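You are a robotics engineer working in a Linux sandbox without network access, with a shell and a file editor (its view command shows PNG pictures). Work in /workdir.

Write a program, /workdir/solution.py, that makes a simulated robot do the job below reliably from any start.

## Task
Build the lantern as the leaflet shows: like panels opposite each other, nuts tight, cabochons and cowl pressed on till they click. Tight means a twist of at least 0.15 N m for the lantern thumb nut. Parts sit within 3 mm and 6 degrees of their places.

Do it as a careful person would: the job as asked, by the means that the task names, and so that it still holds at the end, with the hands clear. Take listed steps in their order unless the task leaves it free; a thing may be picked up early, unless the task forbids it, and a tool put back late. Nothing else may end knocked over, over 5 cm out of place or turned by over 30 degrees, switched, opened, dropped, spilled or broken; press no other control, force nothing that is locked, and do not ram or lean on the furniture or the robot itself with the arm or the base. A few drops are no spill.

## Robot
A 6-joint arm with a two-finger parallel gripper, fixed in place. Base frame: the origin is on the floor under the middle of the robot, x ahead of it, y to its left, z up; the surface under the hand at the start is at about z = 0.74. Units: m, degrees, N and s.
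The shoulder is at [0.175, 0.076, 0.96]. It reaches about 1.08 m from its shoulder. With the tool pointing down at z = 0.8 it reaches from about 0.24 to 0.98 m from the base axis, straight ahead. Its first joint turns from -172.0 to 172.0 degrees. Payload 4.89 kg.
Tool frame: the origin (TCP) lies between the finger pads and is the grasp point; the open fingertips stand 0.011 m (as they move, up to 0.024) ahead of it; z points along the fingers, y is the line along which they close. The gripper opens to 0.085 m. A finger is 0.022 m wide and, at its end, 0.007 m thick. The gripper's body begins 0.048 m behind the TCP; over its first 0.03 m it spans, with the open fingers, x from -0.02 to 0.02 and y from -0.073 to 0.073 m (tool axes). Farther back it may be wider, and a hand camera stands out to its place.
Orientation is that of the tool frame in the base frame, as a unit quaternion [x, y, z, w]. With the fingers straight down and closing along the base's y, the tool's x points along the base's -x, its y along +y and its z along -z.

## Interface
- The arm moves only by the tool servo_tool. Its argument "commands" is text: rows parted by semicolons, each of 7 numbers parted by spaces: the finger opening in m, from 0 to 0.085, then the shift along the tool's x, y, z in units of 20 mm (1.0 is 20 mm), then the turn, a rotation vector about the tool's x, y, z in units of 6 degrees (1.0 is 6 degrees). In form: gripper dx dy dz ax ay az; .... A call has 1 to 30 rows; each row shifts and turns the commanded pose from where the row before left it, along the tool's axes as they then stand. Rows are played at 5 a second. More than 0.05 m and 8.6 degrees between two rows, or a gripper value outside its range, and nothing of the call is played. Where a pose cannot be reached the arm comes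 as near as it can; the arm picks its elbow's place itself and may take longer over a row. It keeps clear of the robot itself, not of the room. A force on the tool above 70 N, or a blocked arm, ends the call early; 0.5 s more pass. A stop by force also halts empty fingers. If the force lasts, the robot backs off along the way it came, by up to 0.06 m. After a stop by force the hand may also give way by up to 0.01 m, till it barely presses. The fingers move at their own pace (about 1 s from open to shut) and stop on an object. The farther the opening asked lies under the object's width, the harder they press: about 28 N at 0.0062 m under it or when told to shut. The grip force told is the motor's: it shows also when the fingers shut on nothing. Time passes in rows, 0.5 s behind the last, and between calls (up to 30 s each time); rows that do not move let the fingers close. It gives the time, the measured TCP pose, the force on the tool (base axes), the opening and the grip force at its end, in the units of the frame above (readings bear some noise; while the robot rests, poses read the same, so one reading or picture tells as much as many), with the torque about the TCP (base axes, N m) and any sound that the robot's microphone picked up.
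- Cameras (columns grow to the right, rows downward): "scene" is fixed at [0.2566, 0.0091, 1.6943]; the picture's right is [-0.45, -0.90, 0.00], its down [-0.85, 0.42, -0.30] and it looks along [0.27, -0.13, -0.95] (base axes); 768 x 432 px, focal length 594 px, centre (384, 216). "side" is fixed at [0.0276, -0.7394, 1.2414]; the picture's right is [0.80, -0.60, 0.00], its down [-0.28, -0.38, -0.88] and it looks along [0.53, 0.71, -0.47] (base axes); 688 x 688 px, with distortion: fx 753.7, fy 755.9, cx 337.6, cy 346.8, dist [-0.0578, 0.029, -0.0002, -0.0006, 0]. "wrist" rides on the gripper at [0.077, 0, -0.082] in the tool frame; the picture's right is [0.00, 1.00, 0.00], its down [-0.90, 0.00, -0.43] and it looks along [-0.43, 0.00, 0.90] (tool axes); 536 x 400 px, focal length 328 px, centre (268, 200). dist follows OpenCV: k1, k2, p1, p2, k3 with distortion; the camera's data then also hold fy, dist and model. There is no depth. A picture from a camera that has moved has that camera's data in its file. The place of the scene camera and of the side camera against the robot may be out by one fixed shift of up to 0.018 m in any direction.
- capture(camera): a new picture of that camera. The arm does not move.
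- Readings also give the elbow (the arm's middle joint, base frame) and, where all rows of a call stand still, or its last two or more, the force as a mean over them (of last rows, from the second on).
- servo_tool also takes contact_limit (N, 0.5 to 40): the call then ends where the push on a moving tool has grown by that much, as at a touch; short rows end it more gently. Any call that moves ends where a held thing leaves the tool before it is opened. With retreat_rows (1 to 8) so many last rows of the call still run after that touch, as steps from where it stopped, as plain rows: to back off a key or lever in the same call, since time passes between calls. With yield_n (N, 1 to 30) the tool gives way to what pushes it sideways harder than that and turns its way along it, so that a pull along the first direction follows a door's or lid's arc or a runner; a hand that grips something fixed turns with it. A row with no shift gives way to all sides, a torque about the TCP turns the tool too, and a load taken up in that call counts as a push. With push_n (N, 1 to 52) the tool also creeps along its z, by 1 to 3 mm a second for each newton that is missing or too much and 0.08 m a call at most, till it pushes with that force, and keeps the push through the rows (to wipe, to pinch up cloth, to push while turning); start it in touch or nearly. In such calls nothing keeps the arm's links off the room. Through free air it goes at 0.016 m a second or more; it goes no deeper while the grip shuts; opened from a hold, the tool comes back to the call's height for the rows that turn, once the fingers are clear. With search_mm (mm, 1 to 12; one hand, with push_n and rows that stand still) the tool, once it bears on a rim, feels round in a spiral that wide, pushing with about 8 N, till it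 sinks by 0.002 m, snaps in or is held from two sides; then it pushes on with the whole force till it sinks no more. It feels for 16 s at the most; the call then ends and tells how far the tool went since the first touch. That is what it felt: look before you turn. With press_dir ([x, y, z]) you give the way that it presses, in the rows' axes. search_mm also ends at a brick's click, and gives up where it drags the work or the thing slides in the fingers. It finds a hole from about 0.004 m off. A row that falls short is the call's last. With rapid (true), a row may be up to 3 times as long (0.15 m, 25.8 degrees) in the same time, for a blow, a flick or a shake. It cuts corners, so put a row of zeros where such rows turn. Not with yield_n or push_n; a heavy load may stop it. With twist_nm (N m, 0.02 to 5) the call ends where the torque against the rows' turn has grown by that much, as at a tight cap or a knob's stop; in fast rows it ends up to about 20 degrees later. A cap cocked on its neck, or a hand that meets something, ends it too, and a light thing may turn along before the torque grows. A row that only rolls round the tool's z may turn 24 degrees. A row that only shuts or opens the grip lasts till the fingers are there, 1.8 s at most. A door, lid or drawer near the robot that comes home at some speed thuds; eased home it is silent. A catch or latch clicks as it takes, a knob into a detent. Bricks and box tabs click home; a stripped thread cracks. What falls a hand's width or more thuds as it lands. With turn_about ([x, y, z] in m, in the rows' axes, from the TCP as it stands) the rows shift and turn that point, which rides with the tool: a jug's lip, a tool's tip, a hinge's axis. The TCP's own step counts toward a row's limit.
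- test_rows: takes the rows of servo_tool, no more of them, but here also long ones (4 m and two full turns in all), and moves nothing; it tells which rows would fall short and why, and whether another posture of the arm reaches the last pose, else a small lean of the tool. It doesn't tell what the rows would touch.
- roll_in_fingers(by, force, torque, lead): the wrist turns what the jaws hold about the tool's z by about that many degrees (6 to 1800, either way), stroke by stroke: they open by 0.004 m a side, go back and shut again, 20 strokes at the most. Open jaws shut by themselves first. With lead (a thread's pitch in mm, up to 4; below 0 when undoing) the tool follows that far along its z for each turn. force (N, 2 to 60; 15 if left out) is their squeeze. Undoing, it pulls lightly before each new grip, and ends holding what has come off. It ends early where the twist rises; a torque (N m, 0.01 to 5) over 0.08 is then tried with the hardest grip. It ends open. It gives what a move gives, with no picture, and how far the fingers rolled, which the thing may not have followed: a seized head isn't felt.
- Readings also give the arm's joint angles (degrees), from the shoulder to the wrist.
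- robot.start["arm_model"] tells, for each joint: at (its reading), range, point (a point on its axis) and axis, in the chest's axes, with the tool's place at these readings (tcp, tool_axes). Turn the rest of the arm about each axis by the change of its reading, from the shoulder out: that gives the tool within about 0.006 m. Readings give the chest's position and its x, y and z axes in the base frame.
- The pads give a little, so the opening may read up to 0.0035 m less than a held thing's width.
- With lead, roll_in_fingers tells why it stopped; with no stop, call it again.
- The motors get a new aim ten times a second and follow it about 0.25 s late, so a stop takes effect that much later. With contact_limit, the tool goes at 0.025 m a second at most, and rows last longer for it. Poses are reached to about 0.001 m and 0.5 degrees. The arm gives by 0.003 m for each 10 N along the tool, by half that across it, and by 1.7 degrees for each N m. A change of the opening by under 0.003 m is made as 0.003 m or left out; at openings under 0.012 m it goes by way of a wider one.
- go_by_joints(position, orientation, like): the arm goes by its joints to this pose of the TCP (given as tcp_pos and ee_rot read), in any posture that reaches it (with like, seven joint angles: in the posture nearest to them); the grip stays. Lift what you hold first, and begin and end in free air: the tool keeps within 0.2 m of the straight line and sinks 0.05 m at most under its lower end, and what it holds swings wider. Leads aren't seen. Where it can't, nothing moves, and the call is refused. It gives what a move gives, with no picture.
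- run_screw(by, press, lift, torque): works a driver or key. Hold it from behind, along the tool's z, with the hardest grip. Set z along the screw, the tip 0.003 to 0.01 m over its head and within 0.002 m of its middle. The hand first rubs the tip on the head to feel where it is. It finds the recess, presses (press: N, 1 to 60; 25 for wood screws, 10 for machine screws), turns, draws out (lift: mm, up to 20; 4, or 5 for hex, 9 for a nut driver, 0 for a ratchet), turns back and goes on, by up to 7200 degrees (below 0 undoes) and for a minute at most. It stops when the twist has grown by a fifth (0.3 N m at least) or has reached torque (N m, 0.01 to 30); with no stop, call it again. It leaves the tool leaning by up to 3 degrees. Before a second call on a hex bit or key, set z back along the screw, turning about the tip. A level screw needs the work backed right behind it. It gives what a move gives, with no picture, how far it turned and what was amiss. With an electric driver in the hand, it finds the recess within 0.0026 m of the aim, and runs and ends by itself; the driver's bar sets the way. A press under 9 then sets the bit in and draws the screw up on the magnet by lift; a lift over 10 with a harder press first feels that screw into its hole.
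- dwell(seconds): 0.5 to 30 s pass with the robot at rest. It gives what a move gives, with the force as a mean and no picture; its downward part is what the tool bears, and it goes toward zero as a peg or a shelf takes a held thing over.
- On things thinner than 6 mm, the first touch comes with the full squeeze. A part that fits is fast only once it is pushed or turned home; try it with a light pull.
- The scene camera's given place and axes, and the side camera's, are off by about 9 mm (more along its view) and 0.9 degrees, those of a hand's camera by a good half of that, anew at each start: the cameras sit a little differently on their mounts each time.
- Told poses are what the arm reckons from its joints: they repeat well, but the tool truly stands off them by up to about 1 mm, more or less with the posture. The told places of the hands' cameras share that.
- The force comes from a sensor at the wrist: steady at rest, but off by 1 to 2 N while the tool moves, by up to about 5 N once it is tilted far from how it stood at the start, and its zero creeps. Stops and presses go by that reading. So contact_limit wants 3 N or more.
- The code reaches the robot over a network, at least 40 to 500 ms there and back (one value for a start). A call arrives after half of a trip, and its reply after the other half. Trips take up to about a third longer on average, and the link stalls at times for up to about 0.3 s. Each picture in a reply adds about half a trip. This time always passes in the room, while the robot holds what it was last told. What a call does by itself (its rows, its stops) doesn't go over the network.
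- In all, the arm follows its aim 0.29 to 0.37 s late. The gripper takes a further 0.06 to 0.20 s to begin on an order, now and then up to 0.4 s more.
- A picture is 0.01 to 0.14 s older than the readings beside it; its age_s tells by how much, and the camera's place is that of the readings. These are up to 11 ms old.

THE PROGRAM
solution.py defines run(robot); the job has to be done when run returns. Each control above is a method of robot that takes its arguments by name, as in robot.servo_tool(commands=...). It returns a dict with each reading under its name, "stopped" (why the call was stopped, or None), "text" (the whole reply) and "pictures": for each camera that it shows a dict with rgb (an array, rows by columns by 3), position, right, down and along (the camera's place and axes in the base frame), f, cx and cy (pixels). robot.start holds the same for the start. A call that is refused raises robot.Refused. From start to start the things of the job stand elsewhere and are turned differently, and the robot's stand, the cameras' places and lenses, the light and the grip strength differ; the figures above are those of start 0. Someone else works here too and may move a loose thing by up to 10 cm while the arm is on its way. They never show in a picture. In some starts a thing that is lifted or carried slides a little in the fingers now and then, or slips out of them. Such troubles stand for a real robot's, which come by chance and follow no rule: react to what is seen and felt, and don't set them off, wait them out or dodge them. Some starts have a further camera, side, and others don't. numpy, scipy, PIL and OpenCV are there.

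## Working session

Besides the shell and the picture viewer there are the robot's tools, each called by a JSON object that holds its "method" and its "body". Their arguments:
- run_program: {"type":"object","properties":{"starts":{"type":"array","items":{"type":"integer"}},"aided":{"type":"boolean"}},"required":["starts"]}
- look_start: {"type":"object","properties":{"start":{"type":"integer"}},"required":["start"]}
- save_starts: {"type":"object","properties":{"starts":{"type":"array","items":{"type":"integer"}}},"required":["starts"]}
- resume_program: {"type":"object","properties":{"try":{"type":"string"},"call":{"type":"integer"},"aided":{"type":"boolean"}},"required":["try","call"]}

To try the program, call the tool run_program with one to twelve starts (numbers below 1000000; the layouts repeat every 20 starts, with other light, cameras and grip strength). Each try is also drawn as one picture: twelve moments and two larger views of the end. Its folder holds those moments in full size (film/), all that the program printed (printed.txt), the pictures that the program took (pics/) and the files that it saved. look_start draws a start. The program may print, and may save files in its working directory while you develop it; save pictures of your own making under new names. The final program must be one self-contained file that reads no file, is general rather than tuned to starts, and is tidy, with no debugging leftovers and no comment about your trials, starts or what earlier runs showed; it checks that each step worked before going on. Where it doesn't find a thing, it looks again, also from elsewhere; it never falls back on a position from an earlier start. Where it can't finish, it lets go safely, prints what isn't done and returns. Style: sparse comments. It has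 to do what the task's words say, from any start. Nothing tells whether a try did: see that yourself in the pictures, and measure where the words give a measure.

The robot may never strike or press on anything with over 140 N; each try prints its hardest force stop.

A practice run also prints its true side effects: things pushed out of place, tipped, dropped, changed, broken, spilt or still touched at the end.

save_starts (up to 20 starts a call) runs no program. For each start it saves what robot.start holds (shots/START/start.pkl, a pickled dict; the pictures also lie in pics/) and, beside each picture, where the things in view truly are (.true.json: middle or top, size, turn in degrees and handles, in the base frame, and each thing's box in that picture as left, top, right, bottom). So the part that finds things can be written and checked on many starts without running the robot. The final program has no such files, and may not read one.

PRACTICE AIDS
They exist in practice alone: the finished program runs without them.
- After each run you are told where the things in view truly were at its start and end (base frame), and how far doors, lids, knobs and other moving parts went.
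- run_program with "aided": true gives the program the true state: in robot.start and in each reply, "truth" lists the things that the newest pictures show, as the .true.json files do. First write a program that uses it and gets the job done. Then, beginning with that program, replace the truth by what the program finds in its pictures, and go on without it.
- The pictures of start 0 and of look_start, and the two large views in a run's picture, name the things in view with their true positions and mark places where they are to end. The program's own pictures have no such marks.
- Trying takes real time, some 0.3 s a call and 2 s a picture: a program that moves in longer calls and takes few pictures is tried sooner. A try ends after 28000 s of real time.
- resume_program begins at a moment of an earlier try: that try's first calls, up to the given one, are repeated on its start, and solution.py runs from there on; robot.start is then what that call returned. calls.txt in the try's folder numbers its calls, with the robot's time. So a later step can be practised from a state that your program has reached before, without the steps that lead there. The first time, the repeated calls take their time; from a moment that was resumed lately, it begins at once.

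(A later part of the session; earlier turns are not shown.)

```bash
cd /workdir; for s in 5 6; do echo "=== $s"; grep -v '^look' runs/033_start$s/log.txt | sed -n '/== panel/,$p' | cut -c1-170 | head -120; done
```

```text
=== 5
== panel 274.2
  confirm panel [527.18  57.84 744.88] [ 0.3  -0.44 -0.04] 2.3 0.0 0.51
  at grasp [0.52 0.06 0.13] [90.    0.08] 20
  held [-0.09  0.   81.52] 1.1 17.3
  lantern [ 524.13 -104.52  754.6 ] 16.57 [-0.01  0.  ] 0.18 0.77
  over [  0.21  -0.33 108.18] [106.57   0.  ]
  lowered 0.3 [0.71 0.74] [-0.1 -0.2  0.2] stopped in row 6: the force on the tool changed by
  lantern [ 524.31 -104.4   754.6 ] 16.55 [0.18 0.12] -0.02 0.75
  in place 3.0 0.67 0.62
== panel 311.1
  confirm panel [456.93 171.69 744.51] [ 1.32 -0.15 -0.15] 2.3 -0.1 0.61
  at grasp [-0.33 -0.29  0.1 ] [90.16 -0.08] 20
  held [-0.29  0.   81.49] 1.1 17.7
DROP [ 481.3 -115.4  965. ] 333.0 0.0
SETBACK dropped on purpose 333.0 [ 481.3 -115.4  965. ] 0.0
  found panel [453.76  57.83 744.59] 1 0.67 False
  found panel [ 527.28 -354.79  759.56] 20 0.48 True
  confirm panel [457.16  57.76 744.58] [ 0.29 -0.5   0.35] 2.8 0.0 0.55
  at grasp [ 0.38 -0.26  0.02] [90.32 -0.32] 21
  held [-0.25  0.   81.32] 1.1 17.7
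  lantern [ 524.4  -104.42  754.6 ] 16.5 [ 0.09 -0.02] -0.05 0.74
  over [  0.02   0.04 108.29] [16.5  0. ]
  lowered 78.6 [0.91 0.42] [ 2.9  0.4 -0.5] stopped in row 16: the force on the tool changed b
  pushed 8 {'search_mm': 3} [-3.89  1.02 -4.6 ] [7.2 1.8 8.3]  
  lowered 74.7 [-0.1  0.4] [ 3.1  0.5 -0.2] stopped in row 2: the force on the tool changed by
  pushed 8 {'search_mm': 3} [ 3.4  1.6 -6.7] [1.6 0.  0.5]  stopped in row 8: it sank and bears again, or is held from t
  lowered 67.8 [1.  0.4] [ 3.3  1.1 -0.9] stopped in row 3: the force on the tool changed by
  pushed 8 {'search_mm': 3} [ 3.1  3.  -7.9] [ 0.6 -3.2  5.2]  
SETBACK the panel did not go in 448.7 [512.8 -55.8 895.5] 1.6
  lantern [ 524.53 -104.07  754.6 ] 16.55 [0.13 0.35] 0.05 0.73
  over [  0.33   0.   107.99] [16.55  0.  ]
  lowered 82.3 [ 0.06 -0.4 ] [-0.3 -0.6 -1. ] stopped in row 14: the force on the tool changed b
  pushed 8 {'search_mm': 3} [ -9.74  -2.9  -34.8 ] [-0.8 -0.8  0.9]  stopped in row 8: it sank and bears again, or is held from t
  lowered 47.8 [0. 0.] [-1.1 -0.5  0.5] stopped in row 2: the force on the tool changed by
  pushed 8 {'search_mm': 3} [ -0.6   3.1 -10.7] [-1.3  0.2  1.3]  stopped in row 8: it sank and bears again, or is held from t
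  lowered 37.0 [0.1 0. ] [-1.   0.   1.8] stopped in row 2: the force on the tool changed by
  pushed 8 {'search_mm': 3} [ 12.3  11.4 -48.7] [3.4 0.6 1.2]  
  lantern [ 523.81 -104.29  754.6 ] 16.83 [-0.71 -0.23] 0.28 0.64
  in place 7.0 -0.02 -0.03
  lantern [ 524.03 -104.31  754.6 ] 16.94 [ 0.22 -0.01] 0.11 0.63
  in place 2.5 0.0 -0.03
  found panel [516.01  39.92 759.43] 89 0.8 True
  confirm panel [527.13 171.55 744.72] [ 1.03 -0.4   0.23] 2.4 0.0 0.59
  at grasp [-0.42 -0.25  0.19] [89.84 -0.32] 20
  held [-0.15  0.   81.48] 1.1 17.5
  lantern [ 523.91 -104.37  754.6 ] 17.03 [-0.12 -0.06] 0.1 0.73
  over [  0.62  -0.01 108.22] [17.03  0.  ]
  lowered 78.4 [0.71 0.19] [ 2.4  0.5 -0.9] stopped in row 17: the force on the tool changed b
  pushed 8 {'search_mm': 3} [ 3.41  4.79 -6.7 ] [ 1.1 -0.2  0.5]  stopped in row 8: it sank and bears again, or is held from t
  lowered 71.0 [1.2 0.5] [ 2.9  0.4 -0.9] stopped in row 3: the force on the tool changed by
  pushed 8 {'search_mm': 3} [ 3.5  3.2 -5.3] [ 0.3 -1.4  0.1]  stopped in row 8: it sank and bears again, or is held from t
  lowered 66.2 [-0.1  0. ] [ 0.4 -0.2 -0.1] stopped in row 2: the force on the tool changed by
  pushed 8 {'search_mm': 3} [-4.4  4.1 -2.3] [ 0.  -2.3 -3.3]  
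SETBACK the panel did not go in 619.6 [513.4 -49.3 899.2] 1.6
  lantern [ 523.76 -103.08  754.6 ] 17.54 [-0.15  1.29] 0.51 0.43
  over [ -0.46  -0.09 108.32] [17.54  0.  ]
  lowered 81.2 [ 0.47 -0.24] [-0.6 -0.5 -0.7] stopped in row 16: the force on the tool changed b
  pushed 8 {'search_mm': 3} [-2.23 -2.14 -9.6 ] [-0.3 -0.1  0.4]  stopped in row 8: it sank and bears again, or is held from t
  lowered 70.9 [-0.2 -0.1] [-0.6 -0.2 -0.8] stopped in row 2: the force on the tool changed by
  pushed 8 {'search_mm': 3} [-4. -1. -9.] [-0.8 -0.3  0.6]  stopped in row 8: it sank and bears again, or is held from t
  lowered 61.0 [-0.4 -0.2] [ 0.1 -0.5 -1.1] stopped in row 3: the force on the tool changed by
  pushed 8 {'search_mm': 3} [ -4.1  -2.9 -14.1] [-0.5 -0.6 -1.3]  stopped in row 8: it sank and bears again, or is held from t
SETBACK the panel did not go in 653.2 [499.5 -66.3 882.9] 1.1
  lantern [ 522.64 -102.55  754.6 ] 18.95 [-1.12  0.53] 1.4 0.52
  over [  0.31  -0.27 108.22] [18.95  0.  ]
  lowered 54.0 [-0.15 -0.63] [-0.9 -0.4 -0.4] stopped in row 21: the force on the tool changed b
  pushed 8 {'search_mm': 3} [-3.95 -2.03 -6.2 ] [-1.2 -0.5  1.3]  stopped in row 8: it sank and bears again, or is held from t
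  lowered 46.9 [0.1 0.2] [ 0.3 -0.3 -0.3] stopped in row 2: the force on the tool changed by
  pushed 8 {'search_mm': 3} [-2.1 -2.4 -5.8] [-1.5 -0.7  0.9]  stopped in row 8: it sank and bears again, or is held from t
  lowered 40.8 [-0.1  0. ] [-0.8  0.   0.5] stopped in row 2: the force on the tool changed by
  pushed 8 {'search_mm': 3} [-0.4 -0.5 -0. ] [0.6 0.3 1.3]  stopped in row 8: it sank and bears again, or is held from t
SETBACK the panel did not go in 683.5 [501.6 -65.1 876.9] 1.1
  lantern [ 521.03 -100.97  754.6 ] 20.83 [-1.61  1.58] 1.88 0.73
  over [  0.1    0.06 108.22] [20.83  0.  ]
  lowered 54.7 [-0.15  0.03] [-0.6 -0.3 -0.8] stopped in row 21: the force on the tool changed b
  pushed 8 {'search_mm': 3} [ -3.35   2.13 -14.9 ] [-0.7 -0.7  1.1]  stopped in row 8: it sank and bears again, or is held from t
  lowered 39.7 [-0.1  0. ] [-0.7 -0.2  1.5] stopped in row 2: the force on the tool changed by
  pushed 8 {'search_mm': 3} [-1.1  0.1 -0.7] [-2.4  0.7  0.6]  stopped in row 8: it sank and bears again, or is held from t
  lowered 39.0 [0.2 0.1] [-3.8  0.2  2.3] stopped in row 3: the force on the tool changed by
  pushed 8 {'search_mm': 3} [  4.2  11.7 -49.4] [3.4 3.  0.9]  
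  lantern [ 520.46 -100.83  754.6 ] 21.31 [-0.57  0.14] 0.48 0.71
  in place 18.5 -0.02 -0.04
  lantern [ 520.4  -100.79  754.6 ] 21.39 [-0.06  0.05] 0.08 0.65
  in place -1.0 -0.02 -0.03
  found panel [530.46 177.75 741.34] 15 0.55 True
  close look [514.51  -0.62 753.71] 79.5 [-0.03 -0.98  0.18] 0.59
  plan tray 758.6 False 9 [522.06  16.67 750.73] [514.51  -0.62 203.28] [574.91 210.37 270.02] [105.  40.   0.   0.   0.   0.   0.   0.   0.   0.   0.   0.   0.   0.   0.
  slide 6 6 -30.0
  pushed 6 {} [ 6.28 40.72 -0.5 ] [-0.6 -2.5  5.1]  
  close look [520.06  43.3  753.73] 80.26 [0.01 0.99 0.17] 0.55
  plan tray 758.6 False 9 [520.06  43.3  753.73] [520.06  43.3  -58.73] [574.91 210.37 -89.98] [0. 0. 0. 0. 0. 0. 0. 0. 0. 0. 0. 0. 0. 0. 0. 0. 0. 0. 0. 0. 0. 0. 0.]
  slide 4 4 -0.0
  pushed 6 {} [23.73 23.43 -0.4 ] [-1.6 -2.   6.2]  
  close look [541.98  65.53 760.73] 88.33 [0.01 1.   0.03] 0.67
  plan tray 758.6 True 9 [541.98  65.53 760.73] [541.98  65.53 107.23] [590.91 210.37  90.02] [0. 0. 0. 0. 0. 0. 0. 0. 0. 0. 0. 0. 0. 0. 0. 0. 0. 0. 0. 0.]
  slide 20 20 15.0
  pushed 6 {} [ 49.34 144.84  -1.4 ] [-0.1 -1.1  6. ]  
  close look [ 519.63 -345.36  803.24] 12.12 [0.04 0.21 0.98] 0.26
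SETBACK the panel is not where it was 940.0 [ 508.9 -361.7  897.9] 85.3
  found panel [ 565.55 -292.72  730.36] 47 0.44 True
  found panel [ 528.8  -442.75  743.45] 78 0.32 True
  close look [517.8  177.   807.47] 87.34 [-0.99  0.16  0.05] 0.19
SETBACK the panel is not where it was 1002.6 [516.3 169.6 891.7] 85.3
=== 6
== panel 271.2
  confirm panel [602.49  50.05 745.42] [ 0.33 -0.27  0.19] 2.5 -3.5 0.66
  at grasp [ 0.32 -0.26 -0.01] [86.51  0.  ] 20
  held [-0.16  0.   81.28] 1.1 26.9
  lantern [ 656.79 -121.42  754.81] 29.22 [-0.16  0.04] -0.18 0.8
  over [ -0.24  -0.3  108.51] [119.22   0.  ]
  lowered 0.4 [0.18 0.25] [-1.   0.   1.2] stopped in row 7: the force on the tool changed by
  lantern [ 657.03 -121.48  754.81] 29.25 [ 0.24 -0.06] 0.04 0.75
  in place 1.0 0.72 0.71
== panel 308.0
  confirm panel [539.52 168.08 745.32] [ 0.21 -0.63  0.47] 2.4 -3.6 0.67
  at grasp [-0.21 -0.19 -0.01] [86.44  0.16] 20
  held [-0.23  0.   81.28] 1.1 26.9
  lantern [ 657.21 -121.64  754.81] 29.22 [ 0.18 -0.16] -0.03 0.76
  over [ -0.05  -0.39 107.81] [119.22   0.  ]
  lowered 6.9 [0.28 0.1 ] [0.2 0.8 0.5] stopped in row 30: the force on the tool changed b
  lantern [ 657.11 -121.23  754.81] 29.26 [-0.1   0.41] 0.04 0.72
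  in place 0.5 0.72 0.71
== panel 343.9
  confirm panel [532.55  54.33 745.18] [ 0.56 -0.41  0.15] 2.5 -3.6 0.68
  at grasp [ 0.07 -0.23 -0.18] [86.6 -0. ] 20
  held [-0.09  0.   81.12] 1.1 27.1
DROP [619.8 -61.5 964.5] 364.9 0.0
SETBACK dropped on purpose 364.9 [619.8 -61.5 964.5] 0.0
  found panel [607.54 151.68 744.83] 2 0.43 False
  found panel [586.99  -9.01 745.63] 83 0.89 True
  confirm panel [609.35 164.03 745.34] [ 0.18 -0.3   0.55] 2.6 -3.5 0.64
  at grasp [ 0.08 -0.04 -0.03] [86.44  0.08] 21
  held [-0.02  0.   81.26] 1.1 27.3
  lantern [ 657.35 -121.51  754.81] 29.21 [ 0.23 -0.29] -0.05 0.76
  over [  0.53   0.44 107.74] [29.21  0.  ]
  lowered 1.8 [0.36 0.22] [0.5 0.3 1.7] stopped in row 6: the force on the tool changed by
  pushed 8 {'search_mm': 3} [-1.14  0.22 -0.5 ] [-1.4  6.9  8.6]  
  lowered 1.5 [0.2 0.1] [-1.3  3.4  1.9] stopped in row 4: the force on the tool changed by
  lantern [ 656.53 -120.85  754.81] 29.43 [-0.81  0.67] 0.23 0.72
  in place 2.5 0.67 0.61
== panel 468.4
  close look [580.95 -49.98 750.97] 82.91 [-0.11 -0.99  0.12] 0.89
  front (np.float64(394.0), np.float64(-0.0))
  plan table 740.81 False 51 [580.95 -49.98 750.97] [580.95 -49.98 265.58] [ 414.5 -348.   180. ] [199. 140.  90.  48.  20.   5.   0.   0.   0.   0.   0.   0.   0.   0.  
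   0.   0.   0.   0.]
  slide 10 10 -30.0
  pushed 6 {} [-64.02 -40.95  -7.11] [0.3 0.6 0.3]  
  close look [535.8  -78.53 742.25] 89.68 [0.01 1.   0.01] 0.86
  front (np.float64(394.0), np.float64(-0.0))
  plan table 740.81 True 51 [535.8  -78.53 742.25] [535.8  -78.53  72.72] [ 414.5 -300.     0. ] [4. 0. 0. 0. 0. 0. 0. 0. 0. 0. 0. 0. 0. 0. 0. 0. 0. 0. 0. 0. 0. 0. 0. 0. 
  slide 30 30 30.0
  pushed 6 {} [-121.   -222.75    0.19] [1.1 0.7 5.1]  
  close look [ 414.93 -301.    742.11] 89.38 [-0.   -1.    0.01] 0.84
  scoop [ 383.82 -301.08  753.89] 11 -90.0 36 45.62
  scooped None 2.1 [3.7 3.5 4.2] [-0.4   0.05  1.1 ]
  held [-0.    0.   84.12] 2.1 27.8
  stood [-0.62 -0.38  9.55] [0.3 0.2 1. ] 1.1
  at grasp [-0.42 -0.58  0.15] [-90.16   0.16] 13.0
  held [ 0.54  0.   81.44] 1.1 27.1
DROP [ 574.  -226.3  964.9] 664.5 0.0
SETBACK dropped on purpose 664.5 [ 574.  -226.3  964.9] 0.0
  found panel [ 595.42 -206.08  756.43] 90 0.89 True
  close look [ 556.87 -221.98  756.8 ] 89.91 [0.36 0.93 0.  ] 0.88
  plan tray 754.81 False 17 [ 540.3  -255.11  766.17] [ 556.87 -221.98   22.5 ] [ 500.57 -303.72    0.03] [120. 120. 120.  56.   0.   0.   0.   0.   0.   0.   0.   0.]
  slide 8 8 15.0
  pushed 6 {} [-51.54 -47.4   -8.5 ] [0.3 0.4 1.2]  
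  close look [ 520.44 -278.88  749.31] 86.77 [-0.2   0.98  0.06] 0.26
SETBACK the panel is not where it was 763.8 [ 512.6 -286.2  892.7] 85.1
  found panel [ 693.07 -296.01  744.71] 1 0.48 True
  close look [ 706.6  -294.36  756.36] 89.34 [-0.02 -1.    0.01] 0.62
  plan tray 754.81 True 17 [ 706.6  -294.36  756.36] [ 706.6  -294.36   89.56] [ 560.15 -459.2    90.03] [0. 0. 0. 0. 0. 0. 0. 0. 0. 0. 0. 0. 0. 0. 0. 0. 0. 0. 0. 0. 0. 0
  slide 23 23 -0.0
SETBACK stopped in row 10: the force on the tool changed by as much as was asked; the commanded pose now lies on the row's line, as far along as the tool got 826.5 [ 707.
  close look [ 720.6  -292.23  752.03] 88.35 [-0.11  0.99  0.03] 0.6
  plan tray 754.81 False 17 [ 720.6  -292.23  752.03] [ 720.6  -292.23 -179.47] [ 500.58 -319.72 -179.97] [0. 0. 0. 0. 0. 0. 0. 0. 0. 0. 0. 0. 0. 0. 0. 0. 0. 0. 0. 0. 0. 
  slide 4 4 -0.0
  pushed 6 {} [-22.43 -23.89  -1.1 ] [3.5 1.5 5.5]  
  close look [ 683.18 -308.27  750.28] 80.35 [0.   0.99 0.17] 0.73
  plan tray 754.81 False 17 [ 683.18 -308.27  750.28] [ 683.18 -308.27  175.32] [ 500.58 -319.72  180.03] [0. 0. 0. 0. 0. 0. 0. 0. 0. 0. 0. 0. 0. 0. 0. 0. 0. 0. 0. 0. 0. 
  slide 4 4 -0.0
SETBACK stopped in row 10: the force on the tool changed by as much as was asked; the commanded pose now lies on the row's line, as far along as the tool got 916.2 [ 683.
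  close look [ 683.01 -308.29  751.59] 82.41 [0.   0.99 0.13] 0.71
  plan tray 754.81 False 17 [ 683.01 -308.29  751.59] [ 683.01 -308.29  175.35] [ 500.58 -319.72  180.03] [0. 0. 0. 0. 0. 0. 0. 0. 0. 0. 0. 0. 0. 0. 0. 0. 0. 0. 0. 0. 0. 
  slide 4 4 -0.0
SETBACK stopped in row 10: the force on the tool changed by as much as was asked; the commanded pose now lies on the row's line, as far along as the tool got 960.0 [ 683.
  close look [ 683.25 -308.09  751.76] 89.8 [-0.12  0.99  0.  ] 0.7
  plan tray 754.81 False 17 [ 683.25 -308.09  751.76] [ 683.25 -308.09  175.31] [ 500.58 -319.72  180.03] [0. 0. 0. 0. 0. 0. 0. 0. 0. 0. 0. 0. 0. 0. 0. 0. 0. 0. 0. 0. 0. 
  slide 4 4 -0.0
SETBACK stopped in row 10: the force on the tool changed by as much as was asked; the commanded pose now lies on the row's line, as far along as the tool got 1004.5 [ 683
  close look [ 684.44 -310.38  756.4 ] 89.85 [-0.02 -1.    0.  ] 0.7
  plan tray 754.81 True 17 [ 684.44 -310.38  756.4 ] [ 684.44 -310.38   85.16] [ 560.15 -459.2    90.03] [0. 0. 0. 0. 0. 0. 0. 0. 0. 0. 0. 0. 0. 0. 0. 0. 0. 0. 0. 0. 0.]
  slide 21 21 -0.0
SETBACK stopped in row 10: the force on the tool changed by as much as was asked; the commanded pose now lies on the row's line, as far along as the tool got 1048.4 [ 684
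  close look [ 684.25 -310.19  756.79] 88.67 [-0.02 -1.    0.02] 0.61
  plan tray 754.81 True 17 [ 684.25 -310.19  756.79] [ 684.25 -310.19  264.82] [ 560.15 -459.2   270.03] [0. 0. 0. 0. 0. 0. 0. 0. 0. 0. 0. 0. 0. 0. 0. 0. 0. 0. 0. 0. 0.]
  slide 21 21 -0.0
SETBACK stopped in row 11: the force on the tool changed by as much as was asked; the commanded pose now lies on the row's line, as far along as the tool got 1092.8 [ 684
  close look [ 683.35 -308.01  752.3 ] 89.86 [-0.11  0.99  0.  ] 0.7
  plan tray 754.81 False 17 [ 683.35 -308.01  752.3 ] [ 683.35 -308.01  175.28] [ 500.58 -319.72  180.03] [0. 0. 0. 0. 0. 0. 0. 0. 0. 0. 0. 0. 0. 0. 0. 0. 0. 0. 0. 0. 0. 
  slide 4 4 -0.0
SETBACK stopped in row 10: the force on the tool changed by as much as was asked; the commanded pose now lies on the row's line, as far along as the tool got 1134.5 [ 683
```

```bash
cd /workdir/w; cat dev2.py; echo ------; cat dev3.py; echo -----; cat mkx.py; echo ----; cat e3.py; echo ---; cat sub.py; cat mm.py; cat ann.py
```

```text
import json,os,re,subprocess
exec(open('/workdir/w/dev.py').read())
for f in sorted(glob.glob('/workdir/w/src/[d-e]_*.py')): exec(compile(open(f).read(),f,'exec'))
def log(*a): print(*[np.round(x, 2) if isinstance(x, (np.ndarray, np.floating, float)) else x for x in a])
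def runlog(run): return subprocess.run(['python','/workdir/w/ann.py',run],capture_output=True,text=True).stdout.splitlines()
def nums(s): return np.array([float(x) for x in re.findall(r'-?\d+\.?\d*(?:e-?\d+)?',s)])
def runmount(run):
    for l in runlog(run):
        if l.startswith('mount'): n=nums(l); return n[:6],Thing('base',n[6:9],turn('z',n[9]))
def pview(run,num,mount,width):
    f=f'/workdir/runs/{run}/pics/{num}_wrist'
    p=json.load(open(f+'.json')); p['rgb']=cv2.imread(f+'.png')[:,:,::-1].copy()
    A=np.array([p[k] for k in ('right','down','along')]).T
    T=np.array([[0,1,0],[-0.903,0,-0.43],[-0.43,0,0.903]]).T
    rot=Rotation.from_matrix(A@np.linalg.inv(T)).as_matrix()
    hand=Thing('hand',1000*np.array(p['position'])-rot@CAMERA_AT,rot,fingers(round(width)))
    v=View(p,mount,rungains(run),hand); v.tag=str(num); return v
def looks(run):
    return [(l.split('#')[1],float(l.split()[1])) for l in runlog(run) if l.startswith('look')]

@functools.cache
def rungains(run):
    class V: pass
    vs=[]
    for f in sorted(glob.glob(f'/workdir/runs/{run}/pics/*_wrist.png'),key=lambda f:int(os.path.basename(f).split('_')[0]))[1:8]:
        v=V(); v.rgb=cv2.imread(f)[:,:,::-1].astype('f4'); vs.append(v)
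    return white_balance(vs)
------
exec(open('/workdir/w/dev2.py').read())
STOCK={**pickle.load(open('/workdir/w/stock0.pkl','rb')),**pickle.load(open('/workdir/w/stock1.pkl','rb'))}
def bench_of(run):
    mount,base=runmount(run); b=Bench(); b.base=base; b.table=base.pos[2]-14; s=STOCK[run]
    b.loose=[Thing(k,p,r) for k,p,r,m in s['loose']]
    b.trays=[Thing('tray',p,r,Shape('wood',[Solid(c)])) for p,r,c in s['trays']]
    b.scenery=[Thing('leaflet',p,r,Shape('white',[Solid(c)])) for p,r,c in s['leaflet']]
    return mount,b
def timeline(run):
    """yields (num,width,bench,step) for each look until the first setback, with taken things removed"""
    mount,b=bench_of(run); steps=leaflet_steps(); k=-1; last=None; held=False
    for l in runlog(run):
        if l.startswith('SETBACK'):
            return
        if l.startswith('=='): k+=1; b.fitted=steps[:k]
        if l.startswith('  confirm'):
            kind=l.split()[1]; p=nums(l)[:3]
            c=[t for t in b.loose if t.kind==kind]
            last=min(c,key=lambda t:norm(t.pos-p)) if c else None
        if l.startswith('  held') and last in b.loose: b.loose.remove(last)
        if l.startswith('look'): yield l.split('#')[1],float(l.split()[1]),mount,b,k
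-----
# mkx.py RUN NFIT file: dev harness with mount, base and gains set; the body comes from file
import sys,re,pickle
exec(open('/workdir/w/dev2.py').read())
run,nfit=sys.argv[1],int(sys.argv[2]); body=open(sys.argv[3]).read()
mount,base=runmount(run); b=Bench(); b.base=base; b.table=base.pos[2]-14
vs=[pview(run,n,mount,w) for n,w in looks(run)[:12]]
b.scenery=find_leaflet(vs,b.table); b.map_table(vs)
import io,contextlib
with contextlib.redirect_stdout(io.StringIO()): b.take_stock('panel',vs,4)
T=lambda t:f"Thing({t.kind!r}, {t.pos.tolist()}, np.array({t.rot.tolist()}), Shape({t.shape.colour!r}, [Solid({t.shape.corners.tolist()})]))"
import zlib,base64
room=base64.b64encode(zlib.compress(b.elbow_room.clip(0,255).astype('u1').tobytes())).decode()
open('x_res.py','w').write(f'''

def run(robot):
    import zlib, base64
    B = Builder(robot); arm = B.arm; b = B.bench
    arm.mount[:] = {mount.tolist()}; arm.gains[:] = {rungains(run).tolist()}
    b.base = Thing('base', {base.pos.tolist()}, turn('z', {heading(base.rot)})); b.table = b.base.pos[2] - PLATE
    b.fitted, B.steps = B.steps[:{nfit}], B.steps[{nfit}:]
    b.scenery = [{', '.join(map(T,b.scenery))}]
    b.trays = [{', '.join(map(T,b.trays))}]
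    b.elbow_room = np.frombuffer(zlib.decompress(base64.b64decode({room!r})), 'u1').reshape(FIELD.shape[:2]).astype(float)
    homes = [{', '.join(f"Thing('panel', {t.pos.tolist()}, turn('z', {heading(t.rot)}))" for t in b.loose)}]
'''+''.join('    '+l+'\n' for l in body.splitlines()))
----
B.last_seen, B.astray = np.array([546., 120, 759]), True
B.fit(); b.fitted.append(B.steps.pop(0)); B.withdraw()
---
def sub(f,a,b):
    s=open('src/'+f).read(); assert s.count(a)==1,(f,a,s.count(a)); open('src/'+f,'w').write(s.replace(a,b))
def between(f,a,b,new):
    s=open('src/'+f).read(); i=s.index(a); j=s.index(b,i); open('src/'+f,'w').write(s[:i]+new+s[j:])
import sys,cv2,numpy as np
# mm.py out scale cols files...   (file may be name:x0,y0,x1,y1)
out,s,c=sys.argv[1],float(sys.argv[2]),int(sys.argv[3])
ims=[]
for f in sys.argv[4:]:
    n,_,b=f.partition(':'); im=cv2.imread(n)
    if b: x0,y0,x1,y1=map(int,b.split(',')); im=im[y0:y1,x0:x1]
    ims.append(cv2.resize(im,None,fx=s,fy=s,interpolation=cv2.INTER_CUBIC if s>=1 else cv2.INTER_AREA))
h=max(i.shape[0] for i in ims);w=max(i.shape[1] for i in ims)
ims=[cv2.copyMakeBorder(i,0,h-i.shape[0],0,w-i.shape[1],0) for i in ims]
while len(ims)%c: ims.append(np.zeros_like(ims[0]))
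cv2.imwrite(out,np.vstack([np.hstack(ims[k:k+c]) for k in range(0,len(ims),c)]))
# ann.py run [from-pattern] : prints the log with picture file names
import sys,glob,os
r='/workdir/runs/'+sys.argv[1]
pics=sorted(glob.glob(r+'/pics/*_wrist.png'),key=lambda f:int(os.path.basename(f).split('_')[0]))
pics=[p for p in pics if not os.path.basename(p).startswith('000')]
k=0
for l in open(r+'/log.txt'):
    l=l.rstrip()
    if l.startswith('look'):
        l+=' #'+(os.path.basename(pics[k]).split('_')[0] if k<len(pics) else '?'); k+=1
    print(l[:200])
```

```bash
cd /workdir/w; export OMP_NUM_THREADS=1 OPENBLAS_NUM_THREADS=1; cat dev.py; for s in 5 6; do python ann.py 033_start$s | sed -n '/DROP/,$p' | grep -E '^look|DROP|close look|found' | head -32 | cut -c1-100; done
```

```text
import pickle,glob,time,sys,functools
import numpy as np
np.set_printoptions(precision=2,suppress=True,linewidth=200)
for f in sorted(glob.glob('/workdir/w/src/[a-c]_*.py')): exec(compile(open(f).read(),f,'exec'))
def load(r): return {e['tag']:e for e in pickle.load(open(f'/workdir/runs/{r}/log.pkl','rb'))}
RUNS=[r.split('/')[-1] for r in sorted(glob.glob('/workdir/runs/00[89]_*'))]
def mkview(e,mount):
    w=e['w']*1000; hand=Thing('hand',1000*np.array(e['p']),Rotation.from_quat(e['q']).as_matrix(),fingers(round(w)))
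    v=View(e['pic'],mount,hand); v.rgb=e['pic']['rgb']; v.tag=e['tag']; v.truth=e.get('truth'); return v
def draw(v,things,s=3,crop=None,others=(),hand=False,gamma=.7):
    im=cv2.resize(v.rgb[:,:,::-1].astype('u1'),None,fx=s,fy=s,interpolation=cv2.INTER_CUBIC); im=(255*(im/255.)**gamma).astype('u1')
    for t in things:
        P,uv,n=v.edges_of(t,[o for o in others if o is not t])
        if not len(P): continue
        a=v.agreement(uv,n)
        for p,q in zip(uv,a): cv2.circle(im,tuple(((p+.5)*s-.5).round().astype(int)),1 if s>2 else 0,(0,255,0) if q>.3 else (0,0,255),-1)
    if hand:
        for p in v.project(v.hand.outline(v.camera()[0])[0]): cv2.circle(im,tuple(((p+.5)*s-.5).round().astype(int)),1,(255,255,0),-1)
    if crop is not None:
        if isinstance(crop,tuple) and len(crop)==2:
            c=v.project(crop[0]).round().astype(int); h=crop[1]; im=cv2.copyMakeBorder(im,*[600*s]*4,0); c=c.clip(-300,800)+600; im=im[(c[1]-h)*s:(c[1]+h)*s,(c[0]-h)*s:(c[0]+h)*s]
        else: im=im[crop[1]*s:crop[3]*s,crop[0]*s:crop[2]*s]
    im=im.copy(); cv2.putText(im,v.tag,(3,12),0,.4,(0,255,255)); return im
def mont(ims,c,fn='/workdir/w/a.png'):
    h=max(i.shape[0] for i in ims);w=max(i.shape[1] for i in ims)
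    ims=[cv2.copyMakeBorder(i,0,h-i.shape[0],0,w-i.shape[1],0) for i in ims]
    while len(ims)%c: ims.append(np.zeros_like(ims[0]))
    cv2.imwrite(fn,np.vstack([np.hstack(ims[k:k+c]) for k in range(0,len(ims),c)]))
def classim(v):
    im=np.full(v.rgb.shape,128,'u1')
    for k,c in dict(green=(0,90,0),wood=(120,170,210),black=(0,0,0),copper=(0,60,255),brass=(0,255,255),white=(255,255,255),blue=(255,0,0)).items(): im[v.colours[k]>0]=c
    return im
KIND={'lantern base':'base','candle cup':'cup','tea light':'light','grooved post':'post','lantern roof':'roof','lantern thumb nut':'nut','resin cabochon':'cabochon'}
def true_things(truth):
    out=[]
    for t in truth:
        k=KIND.get(t['name'],'panel'); z=1000*t['foot_top_z'][0]+(14 if k=='base' else 0)
        th=Thing(k,[*1000*np.array(t['centre'][:2]),z],turn('z',t['yaw'])); th.true=t; out.append(th)
    return out
DROP [ 481.3 -115.4  965. ] 333.0 0.0
look 85.3 #205
look 85.3 #207
look 85.3 #209
  found panel [453.76  57.83 744.59] 1 0.67 False
  found panel [ 527.28 -354.79  759.56] 20 0.48 True
look 20.5 #212
look 20.5 #214
look 1.1 #222
look 1.1 #226
look 1.1 #231
look 1.1 #234
look 1.6 #238
look 1.1 #243
look 1.1 #246
look 1.1 #249
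look 1.1 #253
look 60.5 #259
look 85.3 #262
look 85.3 #264
look 85.3 #266
look 85.3 #268
look 85.3 #270
look 85.3 #272
  found panel [516.01  39.92 759.43] 89 0.8 True
look 18.1 #275
look 18.1 #277
look 1.1 #285
look 1.1 #288
look 1.1 #292
look 1.1 #295
look 1.6 #297
DROP [619.8 -61.5 964.5] 364.9 0.0
look 85.1 #225
look 85.1 #227
look 85.1 #230
  found panel [607.54 151.68 744.83] 2 0.43 False
  found panel [586.99  -9.01 745.63] 83 0.89 True
look 19.6 #233
look 19.6 #235
look 1.1 #243
look 1.1 #248
look 60.4 #258
look 85.1 #260
look 85.1 #262
look 85.1 #264
  close look [580.95 -49.98 750.97] 82.91 [-0.11 -0.99  0.12] 0.89
look 85.1 #267
look 85.1 #269
look 85.1 #272
look 85.1 #332
look 85.1 #334
look 85.1 #336
  close look [535.8  -78.53 742.25] 89.68 [0.01 1.   0.01] 0.86
look 84.7 #399
look 84.7 #401
look 84.7 #403
  close look [ 414.93 -301.    742.11] 89.38 [-0.   -1.    0.01] 0.84
DROP [ 574.  -226.3  964.9] 664.5 0.0
look 85.1 #427
look 85.1 #429
look 85.1 #431
  found panel [ 595.42 -206.08  756.43] 90 0.89 True
look 85.1 #434
```

```bash
cd /workdir/w; r=../runs/033_start5/pics; python mm.py a.png 0.95 3 $r/205_wrist.png $r/207_wrist.png $r/209_wrist.png $r/222_wrist.png $r/268_wrist.png $r/270_wrist.png; python ann.py 033_start6 | sed -n '/664.5/,$p' | grep -E '^look|DROP|close look|found' | head -22 | cut -c1-100
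```

```text
DROP [ 574.  -226.3  964.9] 664.5 0.0
look 85.1 #427
look 85.1 #429
look 85.1 #431
  found panel [ 595.42 -206.08  756.43] 90 0.89 True
look 85.1 #434
look 85.1 #436
look 85.1 #438
  close look [ 556.87 -221.98  756.8 ] 89.91 [0.36 0.93 0.  ] 0.88
look 85.1 #468
look 85.1 #470
look 85.1 #472
  close look [ 520.44 -278.88  749.31] 86.77 [-0.2   0.98  0.06] 0.26
look 85.1 #476
look 85.1 #479
look 85.1 #481
  found panel [ 693.07 -296.01  744.71] 1 0.48 True
look 85.1 #483
look 85.1 #485
look 85.1 #487
  close look [ 706.6  -294.36  756.36] 89.34 [-0.02 -1.    0.01] 0.62
look 85.1 #516
```

View /workdir/w/a.png

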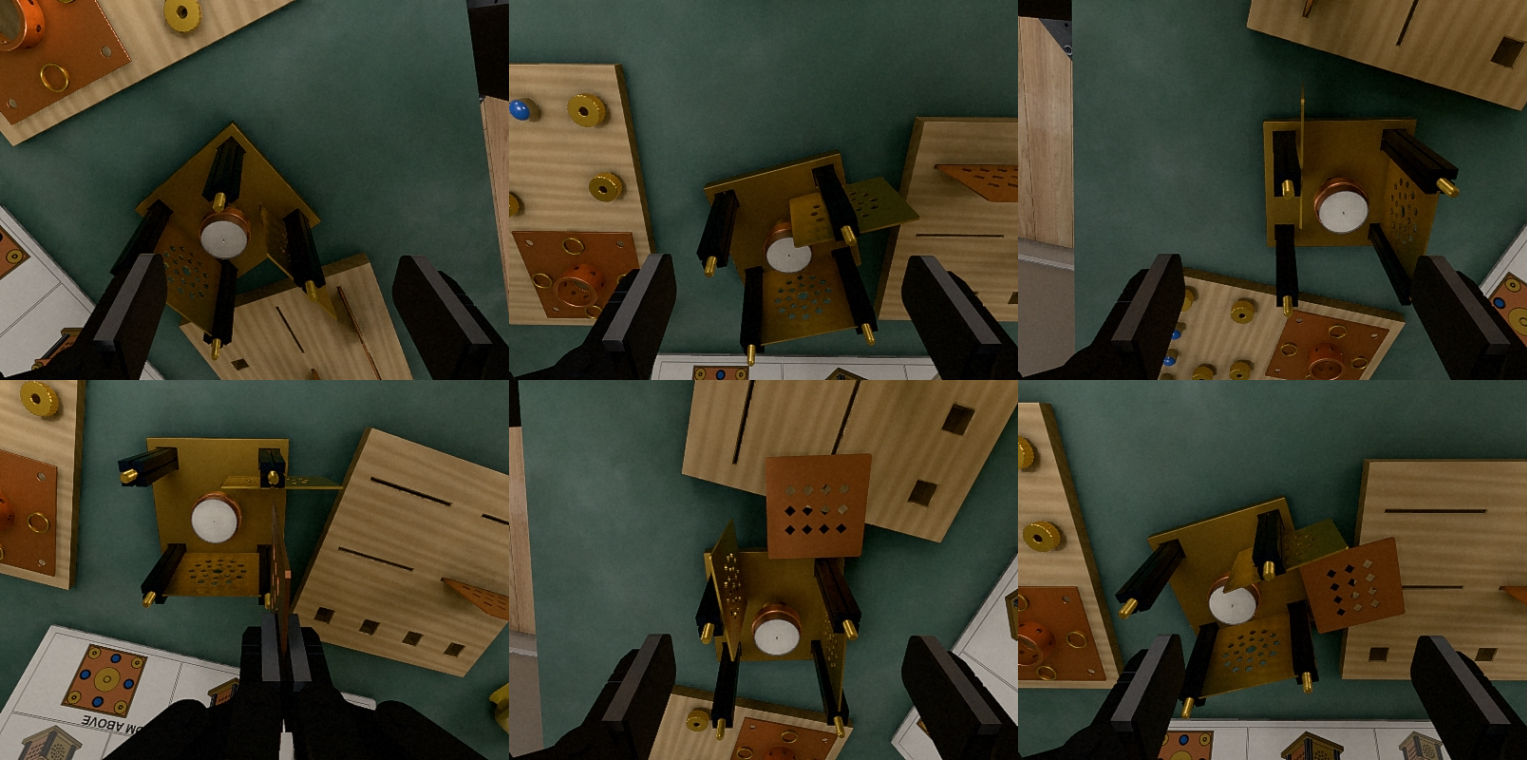

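```bash
cd /workdir/w; r=../runs/033_start6/pics; python mm.py a.png 0.95 3 $r/436_wrist.png $r/468_wrist.png $r/470_wrist.png $r/472_wrist.png $r/479_wrist.png $r/485_wrist.png; cat ../shots/*/*wrist*.true.json 2>/dev/null | grep -o '"name": "[^"]*"' | sort | uniq -c; ls ../shots | head -30
```

```text
0
1
10
11
12
13
14
15
16
17
18
19
2
3
4
5
6
7
8
9
```

View /workdir/w/a.png

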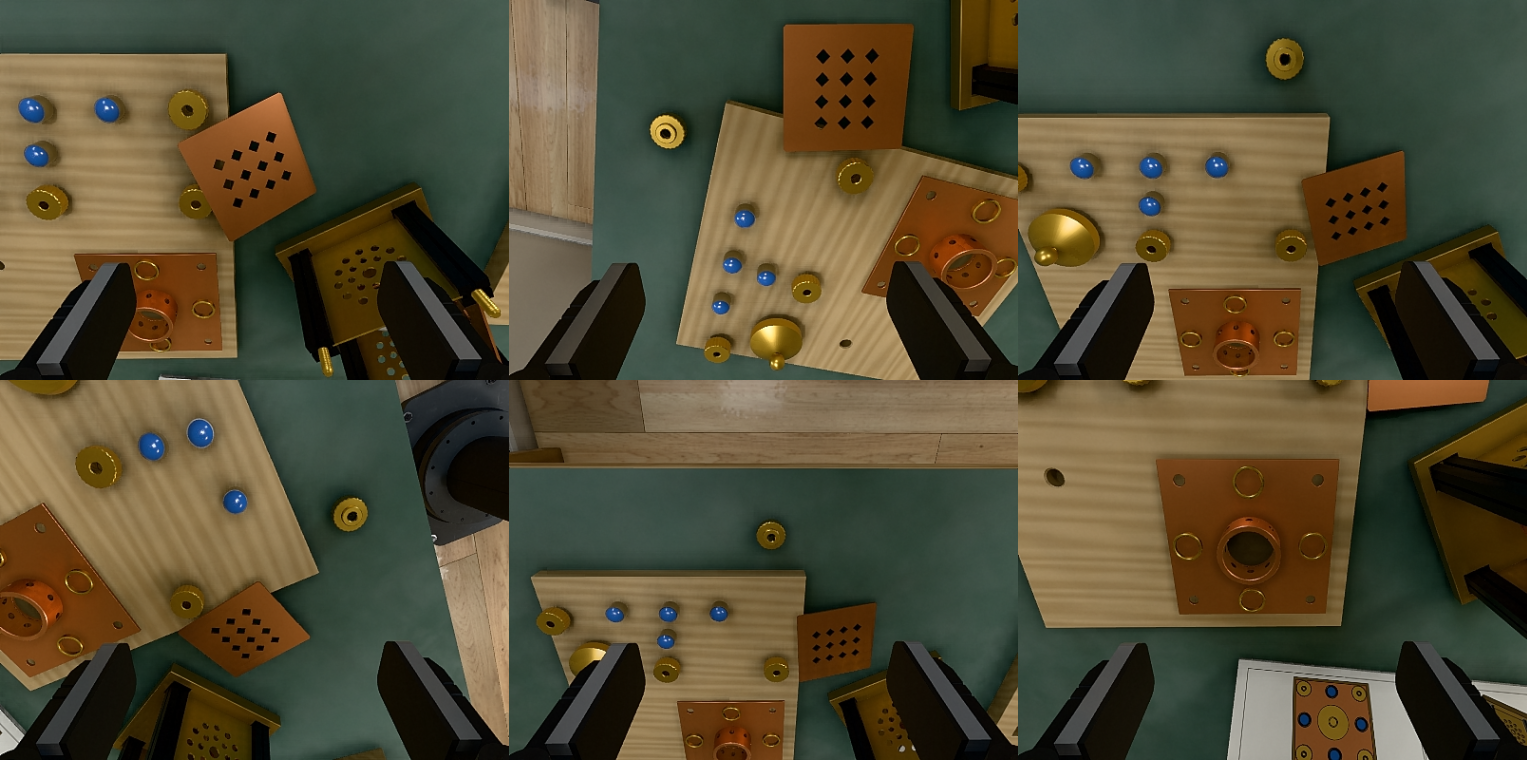

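```bash
cd /workdir/w; for s in 0 4; do echo "=== $s"; python ann.py 033_start$s | sed -n '/DROP/,$p' | awk '/^look/{printf "%s ", $3; next} {print substr($0,1,150)}' | grep -v '^   *[0-9]' | grep -vE 'lantern|over \[|at grasp|front' | head -64; done
```

```text
=== 0
DROP [425.7  14.2 964. ] 399.6 0.0
SETBACK dropped on purpose 399.6 [425.7  14.2 964. ] 0.0
#221 #224 #226   found panel [482.73 172.44 743.71] 1 0.61 False
  found panel [404.1   57.52 743.69] 0 0.59 False
  found panel [403.01  87.9  743.7 ] 0 0.34 False
  found panel [ 399.96 -269.16  740.01] 65 0.53 True
#229 #231   confirm panel [406.97  57.61 743.54] [ 0.87 -0.4  -0.27] 3.1 0.0 0.54
  held [-0.55  0.   81.56] 1.2 20.8
  lowered -0.3 [-0.5  0.2] [-0.7  1.4  0. ] stopped in row 7: the force on the tool changed by
  in place -1.0 0.48 0.42
== panel 480.3
#250 #252   confirm panel [480.08 172.22 743.72] [3.73 0.3  0.  ] 1.1 0.2 0.15
SETBACK the panel is not where it was 486.9 [531.2 152.5 890.2] 17.7
#256 #259 #261   found panel [476.82 172.52 743.72] 5 0.73 True
#263 #265 #267   close look [480.48 172.43 785.18] 5.3 [-0.    0.09  1.  ] 0.67
#269 #271   confirm panel [476.69 172.31 743.63] [ 0.04 -0.12 -0.23] 5.3 0.2 0.67
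  held [-0.32  0.   80.97] 1.2 20.9
DROP [485.9 -90.3 964.2] 539.0 0.0
SETBACK dropped on purpose 539.0 [485.9 -90.3 964.2] 0.0
#285 #287 #290   found panel [ 480.04 -335.3   743.79] 4 0.36 True
  found panel [396.66 -57.95 747.75] 83 0.84 True
#293 #295 #297   close look [429.39 -32.76 752.7 ] 82.4 [0.13 0.98 0.13] 0.84
  plan table 739.72 False 36 [429.39 -32.76 752.7 ] [429.39 -32.76  37.66] [ 264.5 -508.     0. ] [246. 127.  46.  29.  15.   3.   0.   0.   0.   0.  
  slide 7 9 -15.0
  pushed 6 {} [-47.3  -32.08 -10.51] [-1.   1.9  2.6]
#389 #391 #393   close look [391.7  -59.94 799.28] 89.08 [-0.93  0.36  0.02] 0.31
SETBACK the panel is not where it was 680.2 [377.4 -72.8 890.1] 85.2
#398 #400 #402   found panel [383.82 -64.58 746.15] 83 0.84 True
#405 #407 #409   close look [418.22 -41.87 751.96] 83.51 [-0.13 -0.98  0.11] 0.85
  scoop [454.68 -20.44 773.79] 11 -49.7 24 39.07
  scooped None 0.0 [-2.3 -0.2  0.3] [-0.03  0.26  0.12]
SETBACK the panel did not come between the fingers 793.1 [457.7 -29.6 847.4] 24.0
#426 #428 #430   found panel [376.8  -69.87 746.67] 84 0.84 True
#433 #435 #437   close look [411.06 -46.84 751.49] 83.48 [0.12 0.99 0.11] 0.86
  scoop [447.14 -24.83 773.35] 11 -49.3 24 38.98
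  scooped None 0.0 [-2.2  0.2  1. ] [ 0.9  -0.13 -0.38]
SETBACK the panel did not come between the fingers 892.4 [450.6 -34.3 847.5] 24.0
#454 #456 #458   found panel [ 478.54 -276.45  743.72] 0 0.37 True
  found panel [370.61 -75.06 746.22] 83 0.85 True
#461 #463 #465   close look [404.51 -51.23 751.25] 83.52 [0.12 0.99 0.11] 0.86
  scoop [440.13 -28.46 773.1 ] 11 -48.45 24 38.98
  scooped None 0.0 [-2.2  0.2  0.4] [ 0.27 -0.04 -0.07]
SETBACK the panel did not come between the fingers 993.7 [443.  -37.7 847. ] 24.0
#482 #484 #486   found panel [432.03 -31.77 741.58] 90 0.83 True
#488 #491 #493   close look [397.79 -54.95 741.46] 89.85 [ 0.02 -1.    0.  ] 0.85
  plan table 739.72 True 36 [397.79 -54.95 741.46] [ 397.79  -54.95 -145.93] [ 264.5 -540.  -180. ] [18.  1.  0.  0.  0.  0.  0.  0.  0.  0.  0.  0.  
  slide 3 64 15.0
  pushed 6 {} [-15.39  -8.25  -0.6 ] [-0.1  1.1  5.6]
#578 #580 #582   close look [383.42 -62.05 741.49] 89.91 [ 0. -1.  0.] 0.85
  plan table 739.72 True 36 [383.42 -62.05 741.49] [ 383.42  -62.05 -139.6 ] [ 264.5 -540.  -180. ] [0. 0. 0. 0. 0. 0. 0. 0. 0. 0. 0. 0. 0. 0. 0. 0. 0
  slide 1 62 15.0
SETBACK there is no room to slide the panel 1123.0 [379.  -54.6 891. ] 85.2
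#662 #664 #666   close look [383.47 -62.21 741.68] 89.62 [-0.    1.    0.01] 0.85
  plan table 739.72 True 36 [383.47 -62.21 741.68] [383.47 -62.21 220.41] [ 264.5 -540.   180. ] [0. 0. 0. 0. 0. 0. 0. 0. 0. 0. 0. 0. 0. 0. 0. 0. 0. 0
  slide 1 62 15.0
SETBACK there is no room to slide the panel 1179.0 [379.6 -69.8 890.9] 85.2
#746 #748 #750   close look [383.35 -62.17 741.7 ] 89.8 [ 0.01 -1.    0.  ] 0.86
  plan table 739.72 True 36 [383.35 -62.17 741.7 ] [ 383.35  -62.17 -139.54] [ 264.5 -524.  -180. ] [0. 0. 0. 0. 0. 0. 0. 0. 0. 0. 0. 0. 0. 0. 0. 0. 0
  slide 1 60 15.0
SETBACK there is no room to slide the panel 1235.2 [381.4 -53.5 891.2] 85.2
=== 4
DROP [428.  215.6 839.1] 332.6 1.2
SETBACK dropped on purpose 332.6 [428.  215.6 839.1] 1.2
  lowered 13.6 [ 0.22 -0.32] [0.1 0.3 1.3] stopped in row 29: the force on the tool changed b
#207   pushed 8 {'search_mm': 3} [-5.48  0.58 -0.4 ] [4.6 0.4 4.5]
  lowered 13.2 [0. 0.] [3.4 1.8 0.2] stopped in row 2: the force on the tool changed by
#212   pushed 8 {'search_mm': 3} [ 1.3  1.3 -0.5] [-0.3  0.   0.4]  stopped in row 8: it sank and bears again, or is held from t
  lowered 12.7 [0. 0.] [0.1 0.2 0.8] stopped in row 3: the force on the tool changed by
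#215   pushed 8 {'search_mm': 3} [-2.8  3.2 -0.3] [-11.7   4.4  10.9]
#219   MISSED [ 2.9 -0.9  0.3] [ 0.3  1.  -0.6]
  in place -0.5 0.68 0.68
== panel 426.1
#240 #242   confirm panel [425.93 101.45 743.9 ] [ 0.58 -0.46  0.12] 2.6 -1.2 0.64
  held [ 0.07  0.   81.2 ] 1.2 21.1
DROP [437.5 -25.9 964. ] 451.8 0.0
SETBACK dropped on purpose 451.8 [437.5 -25.9 964. ] 0.0
#255 #257 #259   found panel [397.66 -29.94 756.31] 88 0.82 True
#262 #264   confirm panel [497.8  214.2  743.59] [-0.16 -0.05 -0.23] 2.2 -1.4 0.64
  held [ 0.28  0.   81.31] 1.2 20.9
  lowered 10.8 [ 0.66 -0.43] [-0.1  0.9  1.3] stopped in row 30: the force on the tool changed b
#276   pushed 8 {'search_mm': 3} [-2.54 -0.23 -0.3 ] [-0.6  1.2  1. ]  stopped in row 8: it sank and bears again, or is held from t
  lowered 10.6 [0.4 0.2] [0.3 1.2 1.1] stopped in row 3: the force on the tool changed by
#279   pushed 8 {'search_mm': 3} [ 0.4  1.2 -0.3] [0.2 1.8 0.2]  stopped in row 8: it sank and bears again, or is held from t
  lowered 10.2 [0.1 0.2] [-0.1  1.   0.4] stopped in row 3: the force on the tool changed by
#283   pushed 8 {'search_mm': 3} [ 0.2  2.9 -0.7] [-9.2 -5.1  7.3]
#286   MISSED [ 2.7  1.1 -0.6] [ 0.9  0.9 -0.3]
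  in place 17.0 0.19 0.12
  in place 1.5 0.72 0.67
== panel 599.0
#307 #309 #311   close look [425.71   1.94 757.93] 88.09 [-0.01 -1.    0.03] 0.83
  plan table 739.94 True 36 [425.71   1.94 757.93] [425.71   1.94  45.85] [264.5 340.    0. ] [491. 395. 338. 266. 192. 152. 107.  36.   2.   0.   0. 
  slide 0 52 []
SETBACK there is no room to slide the panel 642.9 [ 405.2 -245.8 1037.8] 85.2
#398 #401 #403   close look [425.8    2.07 757.93] 88.18 [-0.01 -1.    0.03] 0.82
  plan table 739.94 True 36 [425.8    2.07 757.93] [425.8    2.07  45.96] [264.5 340.    0. ] [491. 397. 338. 267. 191. 151. 107.  36.   2.   0.   0. 
  slide 0 52 []
SETBACK there is no room to slide the panel 670.8 [421.9  -6.4 890.9] 85.2
#483 #485 #487   close look [425.88   2.16 757.84] 88.09 [-0.01 -1.    0.03] 0.83
  plan table 739.94 True 36 [425.88   2.16 757.84] [425.88   2.16  45.97] [264.5 340.    0. ] [491. 397. 338. 267. 191. 151. 107.  36.   2.   0.   0. 
  slide 0 52 []
SETBACK there is no room to slide the panel 715.9 [423.2  10.9 891. ] 85.2
#567 #569 #571   close look [425.77   2.18 758.12] 88.09 [0.01 1.   0.03] 0.83
  plan table 739.94 True 36 [425.77   2.18 758.12] [425.77   2.18 225.96] [264.5 340.  180. ] [491. 397. 338. 267. 191. 151. 107.  36.   2.   0.   0. 
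  slide 0 52 []
SETBACK there is no room to slide the panel 761.3 [422.   -5.7 890.7] 85.2
#651 #653 #655   close look [425.66   2.21 757.88] 88.03 [0.01 1.   0.03] 0.82
  plan table 739.94 True 36 [425.66   2.21 757.88] [425.66   2.21 226.  ] [264.5 340.  180. ] [490. 397. 338. 267. 191. 151. 107.  36.   2.   0.   0. 
  slide 0 52 []
SETBACK there is no room to slide the panel 807.0 [423.2  10.7 891.4] 85.2
#735 #737 #739   close look [425.77   1.89 757.87] 88.15 [-0.01 -1.    0.03] 0.82
  plan table 739.94 True 36 [425.77   1.89 757.87] [425.77   1.89  45.87] [264.5 340.    0. ] [491. 397. 338. 266. 191. 152. 107.  36.   2.   0.   0. 
  slide 0 52 []
SETBACK there is no room to slide the panel 852.1 [421.4  -5.6 891.2] 85.2
#819 #821 #823   close look [425.81   2.   757.87] 88.13 [0.01 1.   0.03] 0.83
  plan table 739.94 True 36 [425.81   2.   757.87] [425.81   2.   225.85] [264.5 340.  180. ] [491. 395. 338. 266. 192. 152. 107.  36.   2.   0.   0. 
  slide 0 52 []
SETBACK there is no room to slide the panel 897.6 [423.6  10.5 891.3] 85.2
#903 #905 #907   close look [425.84   2.07 757.89] 87.79 [0.01 1.   0.04] 0.82
  plan table 739.94 True 36 [425.84   2.07 757.89] [425.84   2.07 225.94] [264.5 340.  180. ] [491. 397. 338. 267. 191. 151. 107.  36.   2.   0.   0. 
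  slide 0 52 []
SETBACK there is no room to slide the panel 944.5 [421.7  -5.9 890.5] 85.2
#987 #989 #991   close look [425.78   2.03 757.96] 88.31 [-0.01 -1.    0.03] 0.83
  plan table 739.94 True 36 [425.78   2.03 757.96] [425.78   2.03  46.  ] [264.5 340.    0. ] [490. 397. 338. 267. 191. 151. 107.  36.   2.   0.   0. 
  slide 0 52 []
SETBACK there is no room to slide the panel 993.2 [423.6  11.2 891.5] 85.2
```

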